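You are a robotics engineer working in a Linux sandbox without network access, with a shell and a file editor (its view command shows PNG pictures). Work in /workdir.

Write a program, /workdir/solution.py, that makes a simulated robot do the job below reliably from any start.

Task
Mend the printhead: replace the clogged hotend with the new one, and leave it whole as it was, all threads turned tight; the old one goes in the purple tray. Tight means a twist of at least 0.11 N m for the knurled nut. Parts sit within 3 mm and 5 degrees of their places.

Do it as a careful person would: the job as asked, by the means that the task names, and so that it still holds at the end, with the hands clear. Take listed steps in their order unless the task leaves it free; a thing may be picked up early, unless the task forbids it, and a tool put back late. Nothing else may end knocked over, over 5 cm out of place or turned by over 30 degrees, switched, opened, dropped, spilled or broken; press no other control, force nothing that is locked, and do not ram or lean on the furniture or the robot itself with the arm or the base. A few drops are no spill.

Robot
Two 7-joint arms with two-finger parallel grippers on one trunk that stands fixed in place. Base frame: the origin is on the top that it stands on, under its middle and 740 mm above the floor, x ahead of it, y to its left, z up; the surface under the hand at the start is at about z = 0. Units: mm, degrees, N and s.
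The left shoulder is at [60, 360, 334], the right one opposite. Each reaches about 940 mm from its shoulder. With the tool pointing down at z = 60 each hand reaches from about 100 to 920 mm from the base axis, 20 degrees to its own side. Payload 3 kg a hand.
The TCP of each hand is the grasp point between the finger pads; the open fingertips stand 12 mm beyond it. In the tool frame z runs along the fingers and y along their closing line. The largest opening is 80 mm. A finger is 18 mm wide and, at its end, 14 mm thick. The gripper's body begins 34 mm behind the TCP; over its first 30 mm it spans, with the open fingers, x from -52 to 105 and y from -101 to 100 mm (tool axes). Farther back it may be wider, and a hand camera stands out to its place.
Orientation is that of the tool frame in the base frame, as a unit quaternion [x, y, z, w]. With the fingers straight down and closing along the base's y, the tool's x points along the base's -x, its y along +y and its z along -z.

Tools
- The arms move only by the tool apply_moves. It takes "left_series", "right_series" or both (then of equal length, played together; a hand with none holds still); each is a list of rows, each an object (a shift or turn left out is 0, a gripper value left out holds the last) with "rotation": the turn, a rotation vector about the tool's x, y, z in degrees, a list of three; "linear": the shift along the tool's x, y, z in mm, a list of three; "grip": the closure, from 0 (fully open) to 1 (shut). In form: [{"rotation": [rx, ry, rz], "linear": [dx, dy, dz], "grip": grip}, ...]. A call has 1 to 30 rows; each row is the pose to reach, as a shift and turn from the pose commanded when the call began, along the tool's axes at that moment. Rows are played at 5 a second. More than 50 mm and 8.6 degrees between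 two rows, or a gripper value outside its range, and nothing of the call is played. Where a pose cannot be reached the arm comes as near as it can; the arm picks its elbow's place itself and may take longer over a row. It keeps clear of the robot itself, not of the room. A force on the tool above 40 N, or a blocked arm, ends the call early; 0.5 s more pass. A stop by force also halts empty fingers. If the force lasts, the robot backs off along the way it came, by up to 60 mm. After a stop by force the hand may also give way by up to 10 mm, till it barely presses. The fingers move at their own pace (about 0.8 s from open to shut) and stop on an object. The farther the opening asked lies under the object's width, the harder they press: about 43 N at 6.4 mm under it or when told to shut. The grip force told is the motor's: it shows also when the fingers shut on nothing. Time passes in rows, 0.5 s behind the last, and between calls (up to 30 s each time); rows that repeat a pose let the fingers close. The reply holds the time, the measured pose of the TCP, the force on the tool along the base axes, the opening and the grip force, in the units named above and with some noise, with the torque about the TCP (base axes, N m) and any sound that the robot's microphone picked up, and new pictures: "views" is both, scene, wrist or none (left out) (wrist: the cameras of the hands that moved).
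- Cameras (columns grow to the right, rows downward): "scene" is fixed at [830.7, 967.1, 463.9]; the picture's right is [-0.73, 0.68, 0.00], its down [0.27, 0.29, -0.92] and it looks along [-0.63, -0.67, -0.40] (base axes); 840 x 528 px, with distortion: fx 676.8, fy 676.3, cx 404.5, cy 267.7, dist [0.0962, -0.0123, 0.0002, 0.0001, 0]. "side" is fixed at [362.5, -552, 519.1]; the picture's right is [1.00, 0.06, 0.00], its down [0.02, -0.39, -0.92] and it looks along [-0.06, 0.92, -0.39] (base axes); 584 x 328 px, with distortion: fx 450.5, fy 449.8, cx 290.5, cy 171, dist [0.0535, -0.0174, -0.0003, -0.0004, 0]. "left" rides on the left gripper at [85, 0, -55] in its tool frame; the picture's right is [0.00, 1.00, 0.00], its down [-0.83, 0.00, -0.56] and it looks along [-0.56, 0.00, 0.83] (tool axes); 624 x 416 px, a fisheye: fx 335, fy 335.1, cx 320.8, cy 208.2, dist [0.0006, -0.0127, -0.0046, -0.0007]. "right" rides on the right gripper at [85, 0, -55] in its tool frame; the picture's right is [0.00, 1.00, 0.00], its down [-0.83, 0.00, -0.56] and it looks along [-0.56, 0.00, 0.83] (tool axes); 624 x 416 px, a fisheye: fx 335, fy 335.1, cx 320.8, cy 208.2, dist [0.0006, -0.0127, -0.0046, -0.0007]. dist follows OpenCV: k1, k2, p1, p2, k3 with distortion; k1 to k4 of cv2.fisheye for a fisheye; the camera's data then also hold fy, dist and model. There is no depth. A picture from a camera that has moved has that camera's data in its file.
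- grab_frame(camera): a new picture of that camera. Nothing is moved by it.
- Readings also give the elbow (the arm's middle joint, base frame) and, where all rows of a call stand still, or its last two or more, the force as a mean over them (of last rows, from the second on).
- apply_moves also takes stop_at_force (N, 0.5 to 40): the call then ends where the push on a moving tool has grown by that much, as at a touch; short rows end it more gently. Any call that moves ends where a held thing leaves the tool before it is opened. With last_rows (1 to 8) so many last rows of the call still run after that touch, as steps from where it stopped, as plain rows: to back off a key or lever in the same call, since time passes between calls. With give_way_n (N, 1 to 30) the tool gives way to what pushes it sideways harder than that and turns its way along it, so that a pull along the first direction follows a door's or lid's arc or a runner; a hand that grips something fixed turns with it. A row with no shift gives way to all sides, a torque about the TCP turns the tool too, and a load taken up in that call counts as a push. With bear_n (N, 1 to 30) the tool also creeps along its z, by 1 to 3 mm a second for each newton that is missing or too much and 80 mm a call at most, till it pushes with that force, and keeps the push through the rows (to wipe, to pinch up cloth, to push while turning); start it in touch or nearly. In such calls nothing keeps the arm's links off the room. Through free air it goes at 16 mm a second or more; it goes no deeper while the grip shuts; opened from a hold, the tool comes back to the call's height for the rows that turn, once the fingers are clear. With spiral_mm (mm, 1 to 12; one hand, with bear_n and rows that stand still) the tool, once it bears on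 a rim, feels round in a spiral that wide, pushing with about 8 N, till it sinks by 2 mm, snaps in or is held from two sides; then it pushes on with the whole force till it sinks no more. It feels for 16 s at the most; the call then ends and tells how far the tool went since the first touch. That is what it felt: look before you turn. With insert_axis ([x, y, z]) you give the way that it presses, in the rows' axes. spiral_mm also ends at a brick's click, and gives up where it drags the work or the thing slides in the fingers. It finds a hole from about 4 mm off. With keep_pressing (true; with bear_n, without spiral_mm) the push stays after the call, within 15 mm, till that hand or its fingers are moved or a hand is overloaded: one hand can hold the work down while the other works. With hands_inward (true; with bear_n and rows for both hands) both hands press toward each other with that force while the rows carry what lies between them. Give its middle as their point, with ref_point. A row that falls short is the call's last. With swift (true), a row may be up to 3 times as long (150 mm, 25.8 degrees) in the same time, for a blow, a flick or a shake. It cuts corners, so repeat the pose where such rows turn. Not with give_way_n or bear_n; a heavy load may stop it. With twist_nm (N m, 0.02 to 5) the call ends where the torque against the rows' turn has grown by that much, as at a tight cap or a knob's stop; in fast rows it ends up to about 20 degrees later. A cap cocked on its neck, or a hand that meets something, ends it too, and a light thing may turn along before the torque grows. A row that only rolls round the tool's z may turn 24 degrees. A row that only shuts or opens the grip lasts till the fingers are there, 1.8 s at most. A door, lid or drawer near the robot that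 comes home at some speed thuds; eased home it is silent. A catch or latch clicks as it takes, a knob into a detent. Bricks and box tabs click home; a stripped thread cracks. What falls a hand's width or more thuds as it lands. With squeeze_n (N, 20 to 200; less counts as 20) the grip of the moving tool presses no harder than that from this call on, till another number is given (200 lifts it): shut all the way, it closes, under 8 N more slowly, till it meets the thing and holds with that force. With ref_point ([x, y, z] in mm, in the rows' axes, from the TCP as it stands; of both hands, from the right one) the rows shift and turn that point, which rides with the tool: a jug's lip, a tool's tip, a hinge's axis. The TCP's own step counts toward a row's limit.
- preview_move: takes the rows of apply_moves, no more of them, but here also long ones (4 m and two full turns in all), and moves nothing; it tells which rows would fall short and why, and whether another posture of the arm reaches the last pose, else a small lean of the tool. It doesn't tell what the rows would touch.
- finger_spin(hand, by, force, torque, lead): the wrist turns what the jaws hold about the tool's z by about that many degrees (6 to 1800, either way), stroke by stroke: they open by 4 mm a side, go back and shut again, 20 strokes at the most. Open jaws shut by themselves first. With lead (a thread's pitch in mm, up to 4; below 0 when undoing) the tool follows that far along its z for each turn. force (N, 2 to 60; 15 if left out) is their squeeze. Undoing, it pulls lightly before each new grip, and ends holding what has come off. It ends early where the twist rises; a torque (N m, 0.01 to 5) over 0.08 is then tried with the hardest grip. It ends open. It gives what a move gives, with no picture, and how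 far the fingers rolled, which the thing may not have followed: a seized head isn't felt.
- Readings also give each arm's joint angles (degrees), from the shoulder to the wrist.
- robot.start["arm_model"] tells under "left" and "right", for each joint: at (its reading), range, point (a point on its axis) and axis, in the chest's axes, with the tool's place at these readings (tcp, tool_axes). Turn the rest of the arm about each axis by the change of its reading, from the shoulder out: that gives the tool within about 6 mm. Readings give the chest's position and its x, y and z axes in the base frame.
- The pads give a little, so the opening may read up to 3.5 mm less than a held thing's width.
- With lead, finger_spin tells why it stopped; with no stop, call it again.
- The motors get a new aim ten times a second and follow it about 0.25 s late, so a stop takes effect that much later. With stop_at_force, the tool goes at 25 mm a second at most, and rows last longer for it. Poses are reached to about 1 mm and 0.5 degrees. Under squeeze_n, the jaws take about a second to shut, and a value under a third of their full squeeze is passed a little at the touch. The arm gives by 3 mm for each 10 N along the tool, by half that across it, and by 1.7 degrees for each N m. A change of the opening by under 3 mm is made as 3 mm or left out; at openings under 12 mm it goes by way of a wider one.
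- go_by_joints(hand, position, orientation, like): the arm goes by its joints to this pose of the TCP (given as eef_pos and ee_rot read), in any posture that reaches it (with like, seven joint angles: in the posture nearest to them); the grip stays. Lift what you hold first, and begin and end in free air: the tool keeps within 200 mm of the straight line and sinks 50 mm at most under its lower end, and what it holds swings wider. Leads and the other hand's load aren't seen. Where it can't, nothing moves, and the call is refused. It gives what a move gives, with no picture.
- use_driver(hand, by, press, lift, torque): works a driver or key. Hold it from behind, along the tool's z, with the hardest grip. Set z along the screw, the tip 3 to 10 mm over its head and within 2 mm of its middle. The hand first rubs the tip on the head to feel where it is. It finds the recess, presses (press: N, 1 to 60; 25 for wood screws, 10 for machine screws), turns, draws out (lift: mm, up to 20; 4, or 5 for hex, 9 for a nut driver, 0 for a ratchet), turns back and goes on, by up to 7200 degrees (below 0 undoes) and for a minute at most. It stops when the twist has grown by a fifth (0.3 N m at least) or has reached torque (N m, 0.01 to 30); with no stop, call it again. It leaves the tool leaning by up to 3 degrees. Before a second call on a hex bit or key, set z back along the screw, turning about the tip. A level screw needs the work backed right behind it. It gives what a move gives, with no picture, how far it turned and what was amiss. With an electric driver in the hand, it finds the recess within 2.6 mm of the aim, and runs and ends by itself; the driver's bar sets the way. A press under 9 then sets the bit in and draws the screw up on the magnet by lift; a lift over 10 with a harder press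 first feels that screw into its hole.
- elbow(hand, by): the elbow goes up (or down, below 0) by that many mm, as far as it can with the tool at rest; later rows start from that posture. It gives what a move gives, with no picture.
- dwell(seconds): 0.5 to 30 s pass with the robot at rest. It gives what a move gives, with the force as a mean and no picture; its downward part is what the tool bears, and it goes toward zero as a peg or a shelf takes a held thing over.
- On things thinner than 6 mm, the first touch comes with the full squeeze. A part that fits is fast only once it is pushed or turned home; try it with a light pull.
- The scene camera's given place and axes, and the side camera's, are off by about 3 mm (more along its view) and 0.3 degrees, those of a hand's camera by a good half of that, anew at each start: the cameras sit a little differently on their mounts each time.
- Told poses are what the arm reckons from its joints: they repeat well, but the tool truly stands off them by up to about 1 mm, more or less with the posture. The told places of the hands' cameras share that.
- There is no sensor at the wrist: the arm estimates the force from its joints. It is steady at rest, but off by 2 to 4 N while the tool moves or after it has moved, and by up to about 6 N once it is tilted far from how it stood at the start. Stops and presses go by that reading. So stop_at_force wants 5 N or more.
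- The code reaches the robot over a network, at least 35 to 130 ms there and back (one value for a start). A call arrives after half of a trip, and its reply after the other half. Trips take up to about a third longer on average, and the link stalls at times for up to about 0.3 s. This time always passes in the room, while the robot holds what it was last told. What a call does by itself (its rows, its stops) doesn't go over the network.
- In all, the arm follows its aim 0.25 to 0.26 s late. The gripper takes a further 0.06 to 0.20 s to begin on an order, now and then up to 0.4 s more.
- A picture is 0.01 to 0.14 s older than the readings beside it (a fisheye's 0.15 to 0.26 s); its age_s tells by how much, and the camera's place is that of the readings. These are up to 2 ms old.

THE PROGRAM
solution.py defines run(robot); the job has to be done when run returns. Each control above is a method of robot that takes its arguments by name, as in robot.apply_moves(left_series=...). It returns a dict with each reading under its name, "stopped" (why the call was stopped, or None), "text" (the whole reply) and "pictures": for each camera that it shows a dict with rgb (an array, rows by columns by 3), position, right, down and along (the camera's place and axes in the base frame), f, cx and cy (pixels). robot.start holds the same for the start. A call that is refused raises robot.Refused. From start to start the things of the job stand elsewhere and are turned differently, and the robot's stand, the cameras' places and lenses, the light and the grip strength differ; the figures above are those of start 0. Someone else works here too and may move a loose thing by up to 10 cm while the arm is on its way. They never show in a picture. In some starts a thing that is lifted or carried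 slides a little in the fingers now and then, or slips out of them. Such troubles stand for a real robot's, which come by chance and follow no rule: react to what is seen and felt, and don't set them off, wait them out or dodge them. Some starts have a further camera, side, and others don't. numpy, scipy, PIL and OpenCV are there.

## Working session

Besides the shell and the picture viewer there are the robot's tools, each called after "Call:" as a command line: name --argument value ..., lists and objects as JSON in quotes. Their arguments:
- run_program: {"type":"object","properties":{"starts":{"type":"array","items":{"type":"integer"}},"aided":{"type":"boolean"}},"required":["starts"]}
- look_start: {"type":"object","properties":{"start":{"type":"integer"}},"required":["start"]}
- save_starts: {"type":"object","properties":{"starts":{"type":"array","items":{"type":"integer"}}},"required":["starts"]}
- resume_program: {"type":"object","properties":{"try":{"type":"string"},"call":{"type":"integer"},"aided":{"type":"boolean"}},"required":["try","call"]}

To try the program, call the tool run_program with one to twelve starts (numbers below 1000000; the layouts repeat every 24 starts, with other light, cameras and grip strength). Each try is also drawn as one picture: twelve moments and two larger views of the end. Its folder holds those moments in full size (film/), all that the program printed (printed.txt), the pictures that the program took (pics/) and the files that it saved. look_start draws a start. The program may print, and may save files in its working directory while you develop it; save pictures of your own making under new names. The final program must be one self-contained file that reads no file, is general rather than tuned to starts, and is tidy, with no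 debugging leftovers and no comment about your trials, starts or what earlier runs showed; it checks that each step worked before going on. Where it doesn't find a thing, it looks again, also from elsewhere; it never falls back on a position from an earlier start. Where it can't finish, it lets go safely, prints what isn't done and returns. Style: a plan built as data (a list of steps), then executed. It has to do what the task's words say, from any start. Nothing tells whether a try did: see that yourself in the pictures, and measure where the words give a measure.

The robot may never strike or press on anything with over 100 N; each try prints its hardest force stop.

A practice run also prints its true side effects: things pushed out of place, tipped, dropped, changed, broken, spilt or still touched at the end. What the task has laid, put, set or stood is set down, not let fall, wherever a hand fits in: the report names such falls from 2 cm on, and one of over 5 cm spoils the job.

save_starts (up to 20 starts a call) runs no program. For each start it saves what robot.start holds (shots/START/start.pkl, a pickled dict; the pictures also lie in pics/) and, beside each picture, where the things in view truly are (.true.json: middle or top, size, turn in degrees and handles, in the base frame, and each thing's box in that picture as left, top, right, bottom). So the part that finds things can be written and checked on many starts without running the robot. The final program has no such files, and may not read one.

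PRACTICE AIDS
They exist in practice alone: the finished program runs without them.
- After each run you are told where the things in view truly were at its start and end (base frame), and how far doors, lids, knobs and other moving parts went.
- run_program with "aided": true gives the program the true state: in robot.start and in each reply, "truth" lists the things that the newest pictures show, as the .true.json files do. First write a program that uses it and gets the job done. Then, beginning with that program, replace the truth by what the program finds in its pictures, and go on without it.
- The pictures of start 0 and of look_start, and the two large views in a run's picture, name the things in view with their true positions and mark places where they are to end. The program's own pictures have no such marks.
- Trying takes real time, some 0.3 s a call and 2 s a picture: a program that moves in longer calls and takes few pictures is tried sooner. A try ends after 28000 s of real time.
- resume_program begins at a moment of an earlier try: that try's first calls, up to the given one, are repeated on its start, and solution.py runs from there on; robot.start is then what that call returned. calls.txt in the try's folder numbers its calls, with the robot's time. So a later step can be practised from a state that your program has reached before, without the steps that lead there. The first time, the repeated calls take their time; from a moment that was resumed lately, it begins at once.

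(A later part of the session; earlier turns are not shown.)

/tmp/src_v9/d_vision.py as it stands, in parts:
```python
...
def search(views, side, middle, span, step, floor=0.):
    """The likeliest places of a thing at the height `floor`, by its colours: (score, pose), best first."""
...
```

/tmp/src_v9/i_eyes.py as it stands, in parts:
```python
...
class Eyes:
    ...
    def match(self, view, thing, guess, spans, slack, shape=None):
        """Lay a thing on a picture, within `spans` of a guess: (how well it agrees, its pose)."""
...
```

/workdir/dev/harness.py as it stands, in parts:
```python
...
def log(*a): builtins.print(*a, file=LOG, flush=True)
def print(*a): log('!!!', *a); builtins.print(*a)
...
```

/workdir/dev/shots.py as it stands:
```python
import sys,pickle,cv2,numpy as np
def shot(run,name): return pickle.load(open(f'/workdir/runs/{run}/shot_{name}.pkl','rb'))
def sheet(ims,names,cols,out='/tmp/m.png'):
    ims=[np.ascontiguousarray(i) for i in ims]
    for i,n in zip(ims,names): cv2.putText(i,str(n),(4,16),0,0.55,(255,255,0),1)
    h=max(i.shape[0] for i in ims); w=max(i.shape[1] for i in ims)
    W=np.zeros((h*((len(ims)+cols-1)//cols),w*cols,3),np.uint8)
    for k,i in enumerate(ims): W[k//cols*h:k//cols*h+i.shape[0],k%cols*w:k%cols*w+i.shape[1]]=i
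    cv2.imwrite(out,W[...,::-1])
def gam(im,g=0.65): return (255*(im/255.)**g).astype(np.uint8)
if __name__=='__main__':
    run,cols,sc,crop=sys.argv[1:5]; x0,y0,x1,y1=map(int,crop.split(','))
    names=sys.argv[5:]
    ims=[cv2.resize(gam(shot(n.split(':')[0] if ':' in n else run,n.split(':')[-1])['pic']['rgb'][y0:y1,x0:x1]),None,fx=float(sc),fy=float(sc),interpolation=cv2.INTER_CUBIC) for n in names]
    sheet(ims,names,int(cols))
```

Call:
run_program --starts '[313,320,322,325]' --aided true

```text
start 313: the program ran to its end; ended at 1942 s after 1217 calls; force stops 6, the hardest at 40 N; side effects: none; picture: runs/027_start313/film.png
truly, at the start (base frame, mm): head carriage middle [565.0, -240.0, 51.0], turned 113.0 degrees; new hotend middle [436.0, -85.0, 11.0], turned -92.0 degrees; neck clamp middle [569.0, -239.0, 52.0], turned 113.0 degrees; cooling duct middle [614.0, -220.0, 52.0], turned 113.0 degrees; fan shroud middle [588.0, -231.0, 64.0], turned 113.0 degrees; head fan middle [588.0, -231.0, 76.0], turned 113.0 degrees; fan grille middle [588.0, -231.0, 88.0], turned 113.0 degrees; knurled nut middle [577.0, -257.0, 98.0], turned 113.0 degrees; knurled nut middle [598.0, -205.0, 98.0], turned 113.0 degrees; clogged hotend middle [591.0, -230.0, 45.0], turned 113.0 degrees; purple tray top [336.0, 39.0, 4.0], turned -146.0 degrees; leaflet middle [365.0, -383.0, 133.0], turned 131.0 degrees; purple tray middle [336.0, 39.0, 14.0], turned -146.0 degrees
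truly, at the end (base frame, mm): head carriage middle [566.0, -241.0, 51.0], turned 113.0 degrees; new hotend middle [591.0, -230.0, 45.0], turned 112.0 degrees; neck clamp middle [569.0, -240.0, 52.0], turned -68.0 degrees; cooling duct middle [615.0, -220.0, 52.0], turned 113.0 degrees; fan shroud middle [588.0, -231.0, 64.0], turned 113.0 degrees; head fan middle [588.0, -232.0, 76.0], turned -67.0 degrees; fan grille middle [516.0, -173.0, 12.0], turned -123.0 degrees; knurled nut middle [595.0, -314.0, 6.0], turned -118.0 degrees; knurled nut middle [685.0, -351.0, 6.0], turned -69.0 degrees; clogged hotend middle [334.0, 36.0, 15.0], turned -30.0 degrees; purple tray top [336.0, 39.0, 4.0], turned -146.0 degrees; hand knob middle [-198.0, 170.0, 21.0], turned 135.0 degrees; leaflet middle [-590.0, 230.0, 133.0], turned 134.0 degrees; planet gear middle [-212.0, 269.0, 11.0], turned 152.0 degrees; planet gear middle [-157.0, 324.0, 11.0], turned 135.0 degrees; gear stand middle [-375.0, 445.0, 38.0], turned 135.0 degrees
Trying to undo the front nut: the front nut slipped out of the fingers
Trying to undo the rear nut: the rear nut slipped out of the fingers
Trying to take off the grille: the grille slipped out of the fingers
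Trying to take off the fan: the fan slipped out of the fingers
Trying to take off the shroud: the shroud slipped out of the fingers
Trying to take off the cooling duct: the duct slipped out of the fingers
Trying to take off the neck clamp: the clamp slipped out of the fingers
Trying to put the clogged hotend in the purple tray: the old hotend slipped out of the fingers
Trying to put the clogged hotend in the purple tray: the old hotend slipped out of the fingers
Trying to put in the new hotend: the new hotend slipped out of the fingers
Trying to put in the new hotend: the new hotend slipped out of the fingers
Trying to put on the neck clamp: the clamp slipped out of the fingers
Trying to put on the cooling duct: the duct slipped out of the fingers
Trying to put on the shroud: the shroud slipped out of the fingers
Trying to put on the shroud: the shroud sat askew in the fingers
Trying to put on the fan: the grille is not where it was
Trying to put on the fan: the fan slipped out of the fingers
Trying to put on the grille: the grille slipped out of the fingers
Trying to put on the grille: the fingers have not got the grille
Trying to put on the grille: the fingers have not got the grille
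Trying to put on the grille: the fingers have not got the grille
Trying to put on the grille: the fingers do not get round the grille
Trying to put on the grille: the fingers do not get round the grille
Trying to put on the grille: the grille is not where it was
Trying to put on the grille: stopped in row 3 (right hand): the force on the tool passed its limit at 40 N (the readings are from after the stop); the commanded pose is now the measured one
STEP FAILED put on the grille
FAILED at 16 put on the grille

start 320: the program ran to its end; ended at 1920 s after 1117 calls; force stops 0; side effects: wh hot end on the floor; picture: runs/027_start320/film.png
truly, at the start (base frame, mm): head carriage middle [634.0, -348.0, 51.0], turned 119.0 degrees; new hotend middle [574.0, -146.0, 11.0], turned -131.0 degrees; neck clamp middle [638.0, -346.0, 52.0], turned 119.0 degrees; cooling duct middle [681.0, -322.0, 52.0], turned 119.0 degrees; fan shroud middle [655.0, -336.0, 64.0], turned 119.0 degrees; head fan middle [655.0, -336.0, 76.0], turned 119.0 degrees; fan grille middle [655.0, -336.0, 88.0], turned 119.0 degrees; knurled nut middle [648.0, -364.0, 98.0], turned 119.0 degrees; knurled nut middle [663.0, -309.0, 98.0], turned 119.0 degrees; clogged hotend middle [658.0, -335.0, 45.0], turned 119.0 degrees; purple tray top [482.0, -23.0, 4.0], turned 130.0 degrees; leaflet middle [385.0, -492.0, 133.0], turned 117.0 degrees; purple tray middle [482.0, -23.0, 14.0], turned 130.0 degrees; sun gear middle [195.0, -293.0, 19.0], turned 131.0 degrees
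truly, at the end (base frame, mm): 
Trying to undo the front nut: the front nut slipped out of the fingers
Trying to undo the front nut: the right hand does not get at the front nut
Trying to undo the front nut: the right hand does not get at the front nut
Trying to undo the front nut: the right hand does not get at the front nut
Trying to undo the front nut: the right hand does not get at the front nut
Trying to undo the front nut: the right hand does not get at the front nut
Trying to undo the front nut: the right hand does not get at the front nut
Trying to undo the front nut: the right hand does not get at the front nut
STEP FAILED undo the front nut
Trying to undo the rear nut: the rear nut slipped out of the fingers
Trying to take off the grille: the grille slipped out of the fingers
Trying to take off the fan: the fan slipped out of the fingers
Trying to take off the shroud: the shroud slipped out of the fingers
Trying to take off the shroud: the fingers have not got the shroud
Trying to take off the shroud: the fingers have not got the shroud
Trying to take off the shroud: the fingers have not got the shroud
Trying to take off the shroud: the fingers have not got the shroud
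Trying to take off the shroud: the fingers have not got the shroud
Trying to take off the shroud: the fingers have not got the shroud
Trying to take off the shroud: the fingers have not got the shroud
STEP FAILED take off the shroud
Trying to take off the cooling duct: the duct slipped out of the fingers
Trying to take off the neck clamp: the clamp slipped out of the fingers
Trying to put the clogged hotend in the purple tray: the old hotend slipped out of the fingers
Trying to put in the new hotend: the new hotend slipped out of the fingers
Trying to put in the new hotend: the new hotend is not where it seemed to be
Trying to put in the new hotend: the new hotend is not where it seemed to be
Trying to put in the new hotend: the new hotend is nowhere to be seen
Trying to put in the new hotend: the new hotend is not where it seemed to be
Trying to put in the new hotend: the new hotend is not where it seemed to be
Trying to put in the new hotend: the new hotend is nowhere to be seen
Trying to put in the new hotend: the new hotend is not where it seemed to be
STEP FAILED put in the new hotend
FAILED at 11 put in the new hotend

start 322: the program ran to its end; ended at 1816 s after 1144 calls; force stops 0; side effects: wh nut0 on the floor; picture: runs/027_start322/film.png
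truly, at the start (base frame, mm): head carriage middle [689.0, -338.0, 51.0], turned -168.0 degrees; new hotend middle [534.0, -244.0, 11.0], turned -148.0 degrees; neck clamp middle [688.0, -334.0, 52.0], turned -168.0 degrees; cooling duct middle [678.0, -286.0, 52.0], turned -168.0 degrees; fan shroud middle [684.0, -314.0, 64.0], turned -168.0 degrees; head fan middle [684.0, -314.0, 76.0], turned -168.0 degrees; fan grille middle [684.0, -314.0, 88.0], turned -168.0 degrees; knurled nut middle [708.0, -330.0, 98.0], turned -168.0 degrees; knurled nut middle [660.0, -299.0, 98.0], turned -168.0 degrees; clogged hotend middle [683.0, -311.0, 45.0], turned -168.0 degrees; purple tray top [463.0, -50.0, 4.0], turned 37.0 degrees; leaflet middle [347.0, -542.0, 133.0], turned 144.0 degrees; purple tray middle [463.0, -50.0, 14.0], turned 37.0 degrees; sun gear middle [195.0, -293.0, 19.0], turned 131.0 degrees
truly, at the end (base frame, mm): head carriage middle [688.0, -338.0, 51.0], turned -167.0 degrees; new hotend middle [682.0, -311.0, 45.0], turned -167.0 degrees; neck clamp middle [688.0, -334.0, 52.0], turned 13.0 degrees; cooling duct middle [775.0, -217.0, 15.0], turned 23.0 degrees; fan shroud middle [614.0, -161.0, 5.0], turned -111.0 degrees; head fan middle [690.0, -537.0, 8.0], turned -155.0 degrees; fan grille middle [756.0, -506.0, 4.0], turned -167.0 degrees; knurled nut middle [2775.0, -312.0, -731.0], turned -173.0 degrees; knurled nut middle [539.0, -362.0, 6.0], turned -71.0 degrees; clogged hotend middle [466.0, -53.0, 15.0], turned 40.0 degrees; purple tray top [463.0, -50.0, 4.0], turned 37.0 degrees; purple tray middle [463.0, -50.0, 14.0], turned 37.0 degrees
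Trying to undo the front nut: the front nut slipped out of the fingers
Trying to undo the rear nut: the rear nut slipped out of the fingers
Trying to undo the rear nut: the rear nut is not where it seemed to be
Trying to take off the grille: the grille slipped out of the fingers
Trying to take off the fan: the fan slipped out of the fingers
Trying to take off the shroud: the shroud slipped out of the fingers
Trying to take off the cooling duct: the duct slipped out of the fingers
Trying to take off the neck clamp: the clamp slipped out of the fingers
Trying to put the clogged hotend in the purple tray: the old hotend slipped out of the fingers
Trying to put in the new hotend: the new hotend slipped out of the fingers
Trying to put in the new hotend: the new hotend slipped out of the fingers
Trying to put on the neck clamp: the clamp slipped out of the fingers
Trying to put on the neck clamp: the clamp is not where it was
Trying to put on the neck clamp: the fingers have not got the clamp
Trying to put on the neck clamp: the fingers have not got the clamp
Trying to put on the cooling duct: the fingers have not got the duct
Trying to put on the cooling duct: the fingers have not got the duct
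Trying to put on the cooling duct: the duct slipped out of the fingers
Trying to put on the cooling duct: stopped in row 1 (right hand): the held thing left the tool; the commanded pose is now the measured one
Trying to put on the cooling duct: the fingers have not got the duct
Trying to put on the cooling duct: the duct slipped out of the fingers
Trying to put on the cooling duct: the fingers have not got the duct
Trying to put on the cooling duct: the fingers have not got the duct
STEP FAILED put on the cooling duct
FAILED at 13 put on the cooling duct

start 325: the program ran to its end; ended at 1583 s after 952 calls; force stops 0; side effects: wh duct on the floor; wh nut0 on the floor; picture: runs/027_start325/film.png
truly, at the start (base frame, mm): head carriage middle [436.0, -94.0, 51.0], turned -159.0 degrees; new hotend middle [339.0, 124.0, 11.0], turned -65.0 degrees; neck clamp middle [434.0, -90.0, 52.0], turned -159.0 degrees; cooling duct middle [417.0, -44.0, 52.0], turned -159.0 degrees; fan shroud middle [427.0, -71.0, 64.0], turned -159.0 degrees; head fan middle [427.0, -71.0, 76.0], turned -159.0 degrees; fan grille middle [427.0, -71.0, 88.0], turned -159.0 degrees; knurled nut middle [453.0, -83.0, 98.0], turned -159.0 degrees; knurled nut middle [401.0, -60.0, 98.0], turned -159.0 degrees; clogged hotend middle [426.0, -68.0, 45.0], turned -159.0 degrees; purple tray top [202.0, 25.0, 4.0], turned 132.0 degrees; leaflet middle [356.0, -400.0, 133.0], turned 129.0 degrees
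truly, at the end (base frame, mm): 
Trying to undo the front nut: the front nut slipped out of the fingers
Trying to undo the rear nut: the rear nut slipped out of the fingers
Trying to undo the rear nut: the fingers have not got the rear nut
Trying to undo the rear nut: the fingers have not got the rear nut
Trying to undo the rear nut: the rear nut is not where it seemed to be
Trying to undo the rear nut: the right arm finds no way
Trying to undo the rear nut: the right arm finds no way
Trying to take off the grille: the right arm finds no way
Trying to take off the grille: the grille slipped out of the fingers
Trying to take off the fan: the fan slipped out of the fingers
Trying to take off the fan: no hand gets at the fan
Trying to take off the fan: the fingers have not got the fan
Trying to take off the fan: the fingers have not got the fan
Trying to take off the shroud: the shroud slipped out of the fingers
Trying to take off the cooling duct: the duct slipped out of the fingers
Trying to take off the cooling duct: the duct is not where it seemed to be
Trying to take off the cooling duct: the duct is not where it seemed to be
Trying to take off the cooling duct: the duct is nowhere to be seen
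Trying to take off the cooling duct: the duct is not where it seemed to be
Trying to take off the cooling duct: the duct is not where it seemed to be
Trying to take off the cooling duct: the duct is nowhere to be seen
Trying to take off the cooling duct: the duct is not where it seemed to be
STEP FAILED take off the cooling duct
Trying to take off the neck clamp: the fingers do not get round the clamp
Trying to take off the neck clamp: the fingers do not get round the clamp
Trying to take off the neck clamp: the fingers do not get round the clamp
Trying to take off the neck clamp: the fingers do not get round the clamp
Trying to take off the neck clamp: the fingers do not get round the clamp
Trying to take off the neck clamp: the fingers do not get round the clamp
Trying to take off the neck clamp: the fingers do not get round the clamp
Trying to take off the neck clamp: the fingers do not get round the clamp
STEP FAILED take off the neck clamp
FAILED at 9 take off the neck clamp
```

```bash
cd /workdir; cat > dev/sumlog.py <<'EOF'
import sys,re
run=sys.argv[1]; steps=[int(a) for a in sys.argv[2:] if a.isdigit()]; V='-v' in sys.argv; step=-1; pic=0
for l in open(f'/workdir/runs/{run}/log.txt'):
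    l=l.rstrip()
    if l.startswith('===='): step=int(l.split()[2])
    m=re.match(r'\s+pic (\d+)',l)
    if m: pic=int(m[1])
    if steps and step not in steps: continue
    if l.startswith('===='): print(l[:70]) if steps else None
    elif l.startswith('>>>'): print(step,re.sub(r'\.(?=[ \]])','',l[4:]))
    elif l.startswith('!!!'):
        if 'slipped' not in l: print('   !',l.split(': ',1)[-1][:60])
    elif 'identified' in l: print('   p%d'%pic,l.strip().replace('identified','id').replace('true ',''))
    elif V and 'sightings' in l: print('   p%d'%pic,l.strip().replace('.0','')[:150])
    elif V and re.search('close_on|descend<|rescue',l): print('     ',re.sub(r' +\d+\+ *\d+s| \[[-\d ]+\]( |$)',' ',l)[:125])
EOF
python3 dev/sumlog.py 027_start313
```

```text
3 DROPPED front nut from [ 598 -205  145] way [ 0  0 15] head at [ 588 -231]
   p15 id True front nut side [0] yaw 113 d[0.3 0.3] dz 0.1 dyaw 0.0 tilt 0
4 DROPPED rear nut from [ 593 -303  155] way [ 14 -59   0] head at [ 588 -231]
   p21 id True rear nut side [0] yaw -85 d[-0.2  0.4] dz -0.0 dyaw -0.0 tilt 0
5 DROPPED grille from [ 625 -306  155] way [ 21 -64  -0] head at [ 588 -231]
   p26 id True grille side [0] yaw 95
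6 DROPPED fan from [ 612 -246  156] way [ 96 -88  -0] head at [ 588 -231]
   p31 id True fan side [0] yaw 127
7 DROPPED shroud from [ 661 -373  155] way [ 20 -81   0] head at [ 588 -231]
   p36 id True shroud side [0] yaw 47 d[ 0.1 -0.4] dz -0.0 dyaw -0.5 tilt 0
8 DROPPED duct from [ 609 -223  144] way [-0  0 15] head at [ 588 -231]
   p41 id True duct side [0] yaw 113 d[ 0.3 -0.2] dz 0.8 dyaw -0.3 tilt 0
9 DROPPED clamp from [ 569 -228  155] way [-22 100   0] head at [ 588 -231]
   p50 id True clamp side [0] yaw 44 d[-0.8  0.2] dz -0.0 dyaw -0.2 tilt 0
10 DROPPED old hotend from [ 584 -222  155] way [-23  49   0] head at [ 588 -231]
   p55 id False old hotend side [0] yaw -40 d[0.2 1.8] dz 15.0 dyaw 175.0 tilt 153
   p56 id False old hotend side [0] yaw -40 d[0.2 1.8] dz 15.0 dyaw 175.0 tilt 153
   p57 id False old hotend side [0] yaw -40 d[0.2 1.8] dz 15.0 dyaw 175.0 tilt 153
   p61 id False old hotend side [0] yaw -60 d[3.6 1.7] dz 5.0 dyaw -67.0 tilt 85
   p62 id False old hotend side [0] yaw -60 d[3.6 1.7] dz 5.0 dyaw -67.0 tilt 85
   p63 id False old hotend side [0] yaw -60 d[3.6 1.7] dz 5.0 dyaw -67.0 tilt 85
   p64 id True old hotend side [1] yaw -25 d[-0.8  0.4] dz 1.0 dyaw -0.4 tilt 85
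11 DROPPED new hotend from [ 494 -124  156] way [ 50 -49   0] head at [ 588 -231]
   p72 id True new hotend side [0] yaw -143 d[ 0.6 -0. ] dz -0.0 dyaw -0.4 tilt 0
11 DROPPED new hotend from [ 502 -132  154] way [ 60 -64  -0] head at [ 588 -231]
   p78 id True new hotend side [0] yaw -118 d[ 0.1 -0.4] dz -0.0 dyaw 0.9 tilt 0
12 DROPPED clamp from [ 444 -112  103] way [-0 -0 15] head at [ 588 -232]
   p89 id True clamp side [0] yaw 44 d[-0.5 -0.2] dz -0.0 dyaw 0.3 tilt 0
   p93 id True duct side [0] yaw 113 d[-0.5 -0.4] dz -0.0 dyaw -0.4 tilt 0
13 DROPPED duct from [ 783 -350   78] way [ 0 -0 15] head at [ 588 -232]
   p98 id True duct side [0] yaw 113 d[0.6 0.2] dz -0.0 dyaw -0.2 tilt 0
14 DROPPED shroud from [ 680 -397  102] way [-0  0 15] head at [ 588 -231]
   p106 id True shroud side [0] yaw 56
   ! the shroud sat askew in the fingers
   ! the grille is not where it was
15 DROPPED fan from [ 469 -110  154] way [ 88 -80  -0] head at [ 588 -232]
   p120 id True fan side [0] yaw 172
   p127 id True grille side [0] yaw 33
16 DROPPED grille from [ 537 -197  155] way [-63  65  -0] head at [ 588 -232]
   p132 id False grille side [2] yaw 150 d[-1.   0.6] dz -0.0 dyaw -87.0 tilt 167
   p133 id False grille side [2] yaw 150 d[-1.   0.6] dz -0.0 dyaw -87.0 tilt 167
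   p134 id False grille side [0] yaw 150 d[-1.   0.6] dz -0.0 dyaw -87.0 tilt 167
   ! the fingers have not got the grille
   p141 id False grille side [1] yaw -50 d[-136.5  -81.9] dz -0.0 dyaw 73.0 tilt 167
   p142 id False grille side [1] yaw -50 d[-136.5  -81.9] dz -0.0 dyaw 73.0 tilt 167
   p143 id False grille side [1] yaw -50 d[-136.5  -81.9] dz -0.0 dyaw 73.0 tilt 167
   ! the fingers have not got the grille
   p150 id False grille side [1] yaw -50 d[-133.5  -84.9] dz -0.0 dyaw 73.0 tilt 167
   p151 id False grille side [1] yaw -50 d[-133.5  -84.9] dz -0.0 dyaw 73.0 tilt 167
   p152 id False grille side [1] yaw -50 d[-133.5  -84.9] dz -0.0 dyaw 73.0 tilt 167
   ! the fingers have not got the grille
   p165 id True grille side [1] yaw 40 d[-223.8   -2.5] dz -0.0 dyaw 162.8 tilt 167
   ! the fingers do not get round the grille
   ! the fingers do not get round the grille
   ! the grille is not where it was
   ! stopped in row 3 (right hand): the force on the tool passed 
   ! !!! STEP FAILED put on the grille
   ! !!! FAILED at 16 put on the grille
```

```bash
cd /workdir; python3 dev/sumlog.py 027_start313 16 -v | cut -c1-170; python3 dev/shots.py 027_start313 4 0.68 0,0,624,330 129 132 133 134 141 143 165 167
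```

```text
==== step 16 put on the grille after call 889 clock 1355.7 real 4338
   p126 sightings grille [([638, -430, -0], 40), ([638, -430, -0], 40), ([646, -421, -0], -50), ([555, -465, -0], -70)]
   p127 id True grille side [0] yaw 33
      914 1394.2  r feel<descend<straddle [ 638.3 -430.9   15.7] n15 e[-0.6 -0.2 -0.1] F w 64.0 0.0 
      915 1395.2  r grip<close_on<pick [ 638.2 -430.9   15.6] n1 e[-0.6 -0.1  0.1] F w 49.2 27.8 
16 DROPPED grille from [ 537 -197  155] way [-63  65  -0] head at [ 588 -232]
   p131 sightings grille [([515, -172, -0], 150), ([515, -172, -0], 150), ([500, -167, -0], 50), ([382, -258, -0], -50)]
   p132 id False grille side [2] yaw 150 d[-1.   0.6] dz -0.0 dyaw -87.0 tilt 167
   p133 id False grille side [2] yaw 150 d[-1.   0.6] dz -0.0 dyaw -87.0 tilt 167
   p134 id False grille side [0] yaw 150 d[-1.   0.6] dz -0.0 dyaw -87.0 tilt 167
      959 1478.0  l grip<rescue<examine [ 513.9 -169.   154.5] n1 e[-0.   0.1  0.6] F w 69.9 0.1 
      960 1478.7  l move<straddle<rescue [ 514.  -168.8  154.5] n1 e[ 0.  -0.1  0.5] F w 69.9 0.1 
      961 1485.1  l feel<descend<straddle [ 513.6 -168.7   46.8] n29 e[-0.1  0.1 -0.3] F w 69.9 0.0 
      962 1486.0  l grip<close_on<rescue [ 513.6 -168.7   46.8] n1 e[-0.1  0.1 -0.3] F w 45.9 0.1 
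      963 1487.0  l grip<close_on<rescue [ 513.6 -168.7   46.7] n1 e[-0.2  0.1 -0.2] F w 59.9 0.1 
   ! the fingers have not got the grille
   p137 sightings grille [([380, -255, -0], -50), ([291, -175, -0], 0), ([518, -169, -0], 50), ([518, -169, -0], 50)]
   p141 id False grille side [1] yaw -50 d[-136.5  -81.9] dz -0.0 dyaw 73.0 tilt 167
   p142 id False grille side [1] yaw -50 d[-136.5  -81.9] dz -0.0 dyaw 73.0 tilt 167
   p143 id False grille side [1] yaw -50 d[-136.5  -81.9] dz -0.0 dyaw 73.0 tilt 167
      1012 1574.2  r grip<rescue<examine [ 370.6 -220.2  154.8] n1 e[-0.3  0.2  0.3] F w 69.9 0.0 
      1013 1575.0  r move<straddle<rescue [ 370.6 -220.2  154.8] n1 e[-0.3  0.2  0.3] F w 69.9 0.1 
      1014 1581.5  r feel<descend<straddle [ 371.3 -219.9   35.3] n30 e[ 0.1  0.4 -0.5] F w 69.9 0.1 
      1015 1582.6  r feel<descend<straddle [ 371.3 -219.8   30.7] n3 e[ 0.3  0.3 -0.1] F w 69.9 0.1 
      1016 1583.6  r grip<close_on<rescue [ 371.2 -219.8   30.7] n1 e[ 0.3  0.2 -0.1] F w 45.9 0.0 
      1017 1584.5  r grip<close_on<rescue [ 371.2 -219.8   30.6] n1 e[ 0.3  0.2 -0. ] F w 59.9 0.0 
   ! the fingers have not got the grille
   p146 sightings grille [([382, -258, -0], -50), ([518, -172, -0], 60), ([288, -175, -0], 0), ([518, -172, -0], 60)]
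   p150 id False grille side [1] yaw -50 d[-133.5  -84.9] dz -0.0 dyaw 73.0 tilt 167
   p151 id False grille side [1] yaw -50 d[-133.5  -84.9] dz -0.0 dyaw 73.0 tilt 167
   p152 id False grille side [1] yaw -50 d[-133.5  -84.9] dz -0.0 dyaw 73.0 tilt 167
      1067 1675.9  l grip<rescue<examine [ 382.  -230.7  155. ] n1 e[ 0.2  0.1 -0.1] F w 69.9 0.0 
      1068 1676.6  l move<straddle<rescue [ 382.  -230.8  155. ] n1 e[ 0.1  0.2 -0. ] F w 69.9 0.1 
      1069 1683.2  l feel<descend<straddle [ 381.5 -230.9   35. ] n30 e[-0.3 -0.1  0. ] F w 69.9 0.1 
      1070 1684.3  l feel<descend<straddle [ 381.7 -231.1   31.2] n3 e[-0.4  0.2 -0.4] F w 69.9 0.0 
      1071 1685.4  l grip<close_on<rescue [ 381.6 -231.2   30.2] n1 e[-0.2  0.2  0.6] F w 45.9 0.1 
      1072 1686.4  l grip<close_on<rescue [ 381.7 -231.2   30.2] n1 e[-0.2  0.3  0.6] F w 59.9 0.1 
   ! the fingers have not got the grille
   p161 sightings grille [([315, -186, -0], -40), ([380, -254, -0], -50), ([516, -172, -0], 150), ([292, -195, -0], 50)]
   p165 id True grille side [1] yaw 40 d[-223.8   -2.5] dz -0.0 dyaw 162.8 tilt 167
   p166 sightings grille [([407, -261, -0], -50), ([325, -175, -0], -30)]
      1134 1792.2  r feel<descend<straddle [ 286.8 -177.2   64.3] n15 e[-10.5   8.8 -31.9] F w 21.8 0.1 stopped in row 3 (right han
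      1135 1793.4  r feel<descend<straddle [ 286.4 -176.9   59. ] n15 e[ -8.9   7.1 -27.2] F w 21.8 0.0 stopped in row 3 (right han
      1136 1794.6  r feel<descend<straddle [ 286.4 -176.5   56.9] n14 e[ -8.    6.3 -25.4] F w 21.8 0.0 stopped in row 3 (right han
   ! the fingers do not get round the grille
   p167 sightings grille [([147, -268, -0], -140), ([353, -197, -0], 130), ([321, -173, -0], 160)]
      1145 1807.2  r feel<descend<straddle [ 295.2 -182.5   51.3] n15 e[-10.3   0.4 -19.9] F w 21.8 0.0 stopped in row 5 (right han
      1146 1808.2  r feel<descend<straddle [ 295.4 -182.6   49.1] n12 e[ -9.    0.6 -18.1] F w 21.8 0.1 stopped in row 3 (right han
      1147 1810.3  r feel<descend<straddle [ 295.5 -182.1   39.5] n12 e[ -3.2   0.3 -10.5] F w 21.8 0.1 stopped in row 8 (right han
   ! the fingers do not get round the grille
   p168 sightings grille [([300, -180, -0], -10), ([141, -248, -0], 10), ([353, -215, -0], -50)]
   ! the grille is not where it was
   p177 sightings grille [([-383, 122, -0], -130), ([-425, 79, -0], -130), ([-383, 164, -0], -70), ([-406, 153, -0], 50)]
   ! stopped in row 3 (right hand): the force on the tool passed 
   ! !!! STEP FAILED put on the grille
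   ! !!! FAILED at 16 put on the grille
```

View /tmp/m.png

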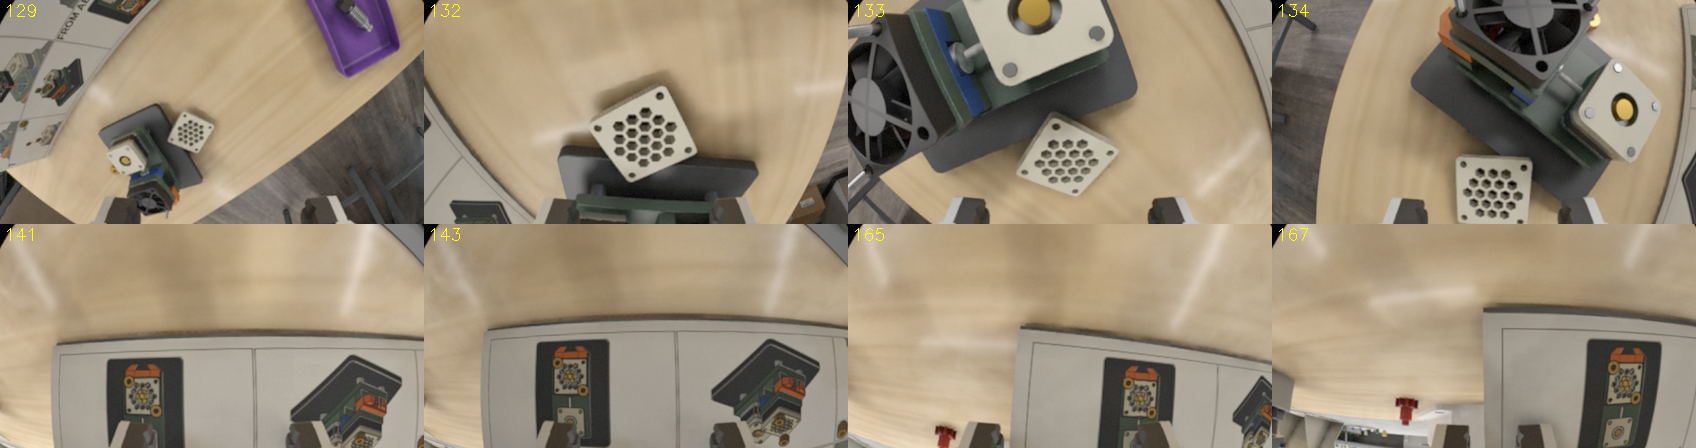

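```bash
cd /workdir; for r in 320 322 325; do echo "== $r"; python3 dev/sumlog.py 027_start$r | sed 's/head at.*//; s/DROPPED/D/' | cut -c1-95 | uniq -f1 -c | sed 's/^ *1 //' ; done
```

```text
== 320
3 D front nut from [ 654 -303  153] way [-47  29  -0] 
      7    ! the right hand does not get at the front nut
   ! !!! STEP FAILED undo the front nut
4 D rear nut from [ 665 -381  153] way [ 82 -95  -0] 
   p19 id True rear nut side [2] yaw -122 d[0.3 0.4] dz 0.3 dyaw -0.0 tilt 180
5 D grille from [ 676 -350  156] way [ 26 -20   0] 
   p24 id False grille side [0] yaw 30 d[ 1.9 -0.5] dz 0.3 dyaw 13.0 tilt 164
   p25 id True grille side [0] yaw 107 d[-0.5 -0.5] dz 0.3 dyaw -89.5 tilt 164
6 D fan from [ 655 -336  139] way [ 0 -0 15] 
   p30 id True fan side [0] yaw 119 d[-0.5  0.5] dz 0.4 dyaw 0.2 tilt 0
7 D shroud from [ 630 -311  157] way [-82  55   0] 
      3    p36 id False shroud side [0] yaw 70 d[-1.2  0.8] dz 0.3 dyaw 7.0 tilt 168
   ! the fingers have not got the shroud
      3    p42 id False shroud side [0] yaw 70 d[-38.7  16.4] dz 0.3 dyaw 7.0 tilt 168
   ! the fingers have not got the shroud
   p48 id False shroud side [1] yaw 70 d[-38.7  16.4] dz 0.3 dyaw 7.0 tilt 168
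      2    p49 id False shroud side [0] yaw 70 d[-38.7  16.4] dz 0.3 dyaw 7.0 tilt 168
   ! the fingers have not got the shroud
   p60 id False shroud side [1] yaw 70 d[-37.6  17.4] dz 0.3 dyaw 7.0 tilt 168
   p61 id False shroud side [0] yaw 70 d[-37.6  17.4] dz 0.3 dyaw 7.0 tilt 168
   p62 id False shroud side [1] yaw 70 d[-37.6  17.4] dz 0.3 dyaw 7.0 tilt 168
   ! the fingers have not got the shroud
   p72 id False shroud side [1] yaw 70 d[-38.1  16.8] dz 0.3 dyaw 7.0 tilt 168
      2    p73 id False shroud side [0] yaw 70 d[-38.1  16.8] dz 0.3 dyaw 7.0 tilt 168
   ! the fingers have not got the shroud
      3    p84 id False shroud side [0] yaw 60 d[-38.7  19.4] dz 0.3 dyaw -3.0 tilt 168
   ! the fingers have not got the shroud
      2    p96 id False shroud side [1] yaw 60 d[-35.5  22.7] dz 0.3 dyaw -3.0 tilt 168
   p98 id False shroud side [0] yaw 60 d[-35.5  22.7] dz 0.3 dyaw -3.0 tilt 168
   ! the fingers have not got the shroud
   ! !!! STEP FAILED take off the shroud
8 D duct from [ 676 -325  155] way [-44  36   0] 
   p106 id True duct side [2] yaw -174 d[-1.   8.6] dz 0.3 dyaw 179.8 tilt 180
9 D clamp from [ 638 -346  155] way [-22  29   0] 
      3    p111 id False clamp side [0] yaw 20 d[0.6 1.1] dz 4.3 dyaw -7.0 tilt 156
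   p114 id True clamp side [0] yaw 20
10 D old hotend from [ 655 -336  155] way [-26  94  -0] 
      3    p119 id False old hotend side [0] yaw 30
   p122 id True old hotend side [0] yaw -15
11 D new hotend from [ 635 -266  154] way [ 12 -37   0] 
      3    p130 id False new hotend side [0] yaw 119
   ! the new hotend is not where it seemed to be
      3    p136 id False new hotend side [0] yaw 119
   ! the new hotend is not where it seemed to be
   ! the new hotend is nowhere to be seen
      3    p157 id False new hotend side [0] yaw 119
   ! the new hotend is not where it seemed to be
      3    p169 id False new hotend side [0] yaw 119
   ! the new hotend is not where it seemed to be
   ! the new hotend is nowhere to be seen
      3    p190 id False new hotend side [0] yaw 119
   ! the new hotend is not where it seemed to be
   ! !!! STEP FAILED put in the new hotend
   ! !!! FAILED at 11 put in the new hotend
== 322
3 D front nut from [ 660 -299  141] way [-0 -0 15] 
   p15 id True front nut side [0] yaw -168 d[-0.2 -0.2] dz 0.3 dyaw 0.0 tilt 0
4 D rear nut from [ 687 -284  155] way [-69 100   0] 
      3    p24 id False rear nut side [0] yaw -100 d[159.1 -17.3] dz 57.1 dyaw 0.0 tilt 0
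   ! the rear nut is not where it seemed to be
   p30 id False rear nut side [1] yaw -80 d[-18.4 147.7] dz 0.1 dyaw -9.0 tilt 0
   p31 id True rear nut side [1] yaw -74 d[-15.2 142.5] dz 0.1 dyaw -3.1 tilt 0
5 D grille from [ 683 -315  140] way [ 0  0 15] 
   p36 id True grille side [0] yaw -167 d[ 0.2 -0.3] dz 0.1 dyaw -0.4 tilt 0
6 D fan from [ 665 -424  155] way [-22 -64  -0] 
   p42 id True fan side [0] yaw -155 d[-0.5  0.1] dz 0.1 dyaw 0.0 tilt 180
7 D shroud from [ 683 -315  133] way [ 0  0 15] 
   p47 id True shroud side [0] yaw -167 d[-0.5 -0.4] dz 0.3 dyaw 0.2 tilt 0
8 D duct from [ 678 -291  155] way [-35  -9  -0] 
   p56 id True duct side [2] yaw -155 d[-3.5  8.1] dz 0.1 dyaw 179.5 tilt 180
9 D clamp from [ 687 -333  147] way [ 0  0 15] 
   p61 id True clamp side [0] yaw -167 d[-0.3 -0.5] dz 0.2 dyaw -0.1 tilt 0
10 D old hotend from [ 674 -294  155] way [-25  50   0] 
   p67 id True old hotend side [0] yaw 9 d[ 0.7 -0.3] dz 0.1 dyaw 0.1 tilt 0
11 D new hotend from [ 587 -264  157] way [ 74 -36   0] 
   p75 id True new hotend side [0] yaw 61 d[0.  0.4] dz 0.1 dyaw 0.0 tilt 0
11 D new hotend from [ 602 -242  155] way [ 78 -68   0] 
   p81 id True new hotend side [0] yaw 100 d[0.1 0.4] dz 0.1 dyaw -179.3 tilt 92
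   p84 id True new hotend side [0] yaw 118 d[-0.4 -0.3] dz 0.1 dyaw -0.6 tilt 0
   p89 id True clamp side [0] yaw -167 d[-0.2 -0.5] dz 0.1 dyaw 0.0 tilt 0
12 D clamp from [ 617 -416  157] way [33 33  0] 
   p94 id True clamp side [0] yaw -156 d[-0.1 -0.6] dz 0.1 dyaw 0.3 tilt 0
   ! the clamp is not where it was
   p103 id False clamp side [0] yaw 60 d[-16.9  30.1] dz -54.9 dyaw 30.0 tilt 10
   p104 id False clamp side [0] yaw 60 d[ 13.1 -21.9] dz -54.9 dyaw 30.0 tilt 10
   p105 id False clamp side [1] yaw 60 d[-22.9 -12.9] dz -57.9 dyaw 120.0 tilt 0
   ! the fingers have not got the clamp
   p112 id False clamp side [0] yaw 60 d[-16.9  29.1] dz -54.9 dyaw 30.0 tilt 10
   p113 id False clamp side [0] yaw 60 d[ 13.1 -22.9] dz -54.9 dyaw 30.0 tilt 10
   p114 id False clamp side [1] yaw 60 d[-39.9 -20.9] dz 0.1 dyaw -30.0 tilt 90
   ! the fingers have not got the clamp
   p127 id True clamp side [1] yaw -90 d[0.4 0.5] dz 0.1 dyaw 179.8 tilt 90
   p129 id True clamp side [0] yaw -49 d[-0.1  0.1] dz 0.1 dyaw -0.3 tilt 0
   ! the fingers have not got the duct
   p137 id True duct side [2] yaw -154 d[-3.4  8.2] dz 0.1 dyaw -179.9 tilt 180
   ! the fingers have not got the duct
   p142 id True duct side [2] yaw -152 d[-4.1  7.7] dz 0.1 dyaw 179.5 tilt 180
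   p147 id True duct side [2] yaw -153
   ! stopped in row 1 (right hand): the held thing left the tool;
   ! the fingers have not got the duct
   p159 id True duct side [0] yaw -154 d[ 0.4 -0.1] dz 0.1 dyaw 179.8 tilt 180
13 D duct from [ 776 -191  156] way [-70 -78   0] 
   p170 id True duct side [1] yaw -141 d[-4.9  7.5] dz 0.1 dyaw 179.8 tilt 90
   ! the fingers have not got the duct
   p181 id True duct side [1] yaw -141 d[-5.6  6.9] dz 0.1 dyaw 179.7 tilt 90
   ! the fingers have not got the duct
   ! !!! STEP FAILED put on the cooling duct
   ! !!! FAILED at 13 put on the cooling duct
== 325
3 D front nut from [401 -59 140] way [ 0 -0 15] 
   p15 id True front nut side [0] yaw -159 d[0.2 0.6] dz -0.3 dyaw -0.0 tilt 0
4 D rear nut from [462 -96 155] way [ 26 -41  -0] 
      3    p21 id False rear nut side [0] yaw 170
   ! the fingers have not got the rear nut
      3    p27 id False rear nut side [0] yaw 170
   ! the fingers have not got the rear nut
      3    p33 id False rear nut side [0] yaw -158
   ! the rear nut is not where it seemed to be
      2    ! the right arm finds no way
   p47 id False rear nut side [1] yaw 150
   p48 id True rear nut side [1] yaw 37
   ! the right arm finds no way
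5 D grille from [ 511 -173  156] way [ 45 -98  -0] 
   p53 id True grille side [0] yaw -158
6 D fan from [444 -83 154] way [ 71 -73  -0] 
   ! no hand gets at the fan
      3    p61 id False fan side [0] yaw -0
   ! the fingers have not got the fan
      3    p70 id False fan side [0] yaw 110
   ! the fingers have not got the fan
   p85 id False fan side [0] yaw 110
   p86 id True fan side [1] yaw 121
7 D shroud from [440 -82 155] way [ 37 -41   0] 
   p94 id True shroud side [0] yaw -163
8 D duct from [436 -65 155] way [ 23 -25  -0] 
      3    p99 id False duct side [0] yaw -159
   ! the duct is not where it seemed to be
      3    p105 id False duct side [0] yaw -159
   ! the duct is not where it seemed to be
   ! the duct is nowhere to be seen
      3    p126 id False duct side [0] yaw -159
   ! the duct is not where it seemed to be
      3    p138 id False duct side [0] yaw -159
   ! the duct is not where it seemed to be
   ! the duct is nowhere to be seen
      3    p159 id False duct side [0] yaw -159
   ! the duct is not where it seemed to be
   ! !!! STEP FAILED take off the cooling duct
      8    ! the fingers do not get round the clamp
   ! !!! STEP FAILED take off the neck clamp
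   ! !!! FAILED at 9 take off the neck clamp
```

```bash
cd /workdir; python3 dev/sumlog.py 027_start322 12 13 -v | cut -c1-150 | grep -v "descend<\|sightings" ; python3 dev/shots.py 027_start322 4 0.9 130,40,530,300 42 56 94 98 127 137 159 170
```

```text
==== step 12 put on the neck clamp after call 610 clock 977.1 real 351
   p89 id True clamp side [0] yaw -167 d[-0.2 -0.5] dz 0.1 dyaw 0.0 tilt 0
      624 991.3  r grip<close_on<pick [ 563.5 -457.2   17.8] n1 e[-0.2 -0.7 -0.2] F w 51.8 21.7 
12 DROPPED clamp from [ 617 -416  157] way [33 33  0] head at [ 683 -314]
   p94 id True clamp side [0] yaw -156 d[-0.1 -0.6] dz 0.1 dyaw 0.3 tilt 0
      653 1032.0  r grip<close_on<pick [ 587.9 -416.6   13.7] n1 e[ 0.2 -0.3 -0.1] F w 11.5 21.4 
   ! the clamp is not where it was
   p103 id False clamp side [0] yaw 60 d[-16.9  30.1] dz -54.9 dyaw 30.0 tilt 10
   p104 id False clamp side [0] yaw 60 d[ 13.1 -21.9] dz -54.9 dyaw 30.0 tilt 10
   p105 id False clamp side [1] yaw 60 d[-22.9 -12.9] dz -57.9 dyaw 120.0 tilt 0
      714 1128.8  l grip<rescue<examine [ 301.5 -115.6  155. ] n1 e[0.6 0.3 0. ] F w 32.5 0.0 
      715 1129.6  l move<straddle<rescue [ 301.6 -115.7  155.2] n1 e[ 0.5  0.2 -0.2] F w 32.5 0.1 
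      717 1136.5  l grip<close_on<rescue [ 302.1 -115.8   62.5] n1 e[-0.   0.1  0.1] F w 9.0 0.1 
      718 1137.5  l grip<close_on<rescue [ 302.1 -115.9   62.5] n1 e[-0.  -0.   0.1] F w 22.0 0.0 
   ! the fingers have not got the clamp
   p112 id False clamp side [0] yaw 60 d[-16.9  29.1] dz -54.9 dyaw 30.0 tilt 10
   p113 id False clamp side [0] yaw 60 d[ 13.1 -22.9] dz -54.9 dyaw 30.0 tilt 10
   p114 id False clamp side [1] yaw 60 d[-39.9 -20.9] dz 0.1 dyaw -30.0 tilt 90
      773 1228.2  l grip<rescue<examine [ 299.8 -118.3  154.6] n1 e[ 0.4 -0.4  0.4] F w 31.9 0.0 
      774 1229.0  l move<straddle<rescue [ 299.9 -118.2  154.5] n1 e[ 0.2 -0.3  0.5] F w 31.9 0.1 
      776 1235.9  l grip<close_on<rescue [ 300.3 -117.7   62.8] n1 e[-0.2  0.1 -0.2] F w 7.8 0.0 
      777 1236.9  l grip<close_on<rescue [ 300.3 -117.7   62.8] n1 e[-0.2  0.1 -0.2] F w 21.7 0.0 
   ! the fingers have not got the clamp
   p127 id True clamp side [1] yaw -90 d[0.4 0.5] dz 0.1 dyaw 179.8 tilt 90
      847 1357.2  l grip<close_on<pick [ 347.  -129.8   16.7] n1 e[-0.6 -0.2 -0.2] F w 51.5 20.8 
   p129 id True clamp side [0] yaw -49 d[-0.1  0.1] dz 0.1 dyaw -0.3 tilt 0
      879 1405.4  r grip<close_on<pick [ 419.2 -293.3   17.7] n1 e[ 0.2 -0.8 -0.1] F w 51.8 21.1 
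==== step 13 put on the cooling duct after call 894 clock 1424.3 real 
      904 1435.7  r grip<close_on<pick [ 759.5 -152.3   14.8] n1 e[ 0.  -0.3 -1.2] F w 25.7 0.1 
      905 1436.6  r grip<close_on<pick [ 759.8 -152.1   14.8] n1 e[-0.3 -0.2 -1.2] F w 39.7 0.0 
   ! the fingers have not got the duct
   p137 id True duct side [2] yaw -154 d[-3.4  8.2] dz 0.1 dyaw -179.9 tilt 180
      928 1470.0  r grip<close_on<pick [ 763.1 -158.    16. ] n1 e[-0.4 -0.7 -1. ] F w 25.7 0.1 
      929 1470.9  r grip<close_on<pick [ 763.2 -157.7   15.9] n1 e[-0.6 -0.5 -0.9] F w 39.7 0.2 
   ! the fingers have not got the duct
   p142 id True duct side [2] yaw -152 d[-4.1  7.7] dz 0.1 dyaw 179.5 tilt 180
      952 1501.3  r grip<close_on<pick [ 768.1 -164.8   14.2] n1 e[-0.2 -0.7 -0.6] F w 29.1 20.8 
   p147 id True duct side [2] yaw -153
      976 1548.3  r grip<close_on<pick [ 770.9 -168.7   14.6] n1 e[-0.5 -0.  -1. ] F w 24.2 0.0 stopped in row 1 (right hand): the 
   ! stopped in row 1 (right hand): the held thing left the tool;
      985 1560.0  r grip<close_on<pick [ 775.6 -174.3   14.7] n1 e[-0.4  0.5 -1.1] F w 24.5 0.1 
      986 1561.0  r grip<close_on<pick [ 775.8 -174.1   14.6] n1 e[-0.7  0.5 -1. ] F w 40.3 0.1 
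   ! the fingers have not got the duct
   p159 id True duct side [0] yaw -154 d[ 0.4 -0.1] dz 0.1 dyaw 179.8 tilt 180
      1037 1641.2  r grip<close_on<pick [ 780.8 -183.9   17.7] n1 e[-0.3 -0.1 -0.1] F w 51.5 20.9 
13 DROPPED duct from [ 776 -191  156] way [-70 -78   0] head at [ 683 -314]
   p170 id True duct side [1] yaw -141 d[-4.9  7.5] dz 0.1 dyaw 179.8 tilt 90
      1091 1729.8  r grip<close_on<pick [ 773.4 -212.    20. ] n1 e[0.5 0.3 0.1] F w 9.9 0.1 
      1092 1730.8  r grip<close_on<pick [ 773.4 -212.    19.9] n1 e[0.5 0.3 0.2] F w 23.9 0.0 
   ! the fingers have not got the duct
   p181 id True duct side [1] yaw -141 d[-5.6  6.9] dz 0.1 dyaw 179.7 tilt 90
      1141 1812.9  r grip<close_on<pick [ 774.6 -213.5   19.5] n1 e[0.2 0.2 0.5] F w 9.3 0.0 
      1142 1813.9  r grip<close_on<pick [ 774.6 -213.5   19.5] n1 e[0.2 0.2 0.5] F w 24.2 0.1 
   ! the fingers have not got the duct
   ! !!! STEP FAILED put on the cooling duct
   ! !!! FAILED at 13 put on the cooling duct
```

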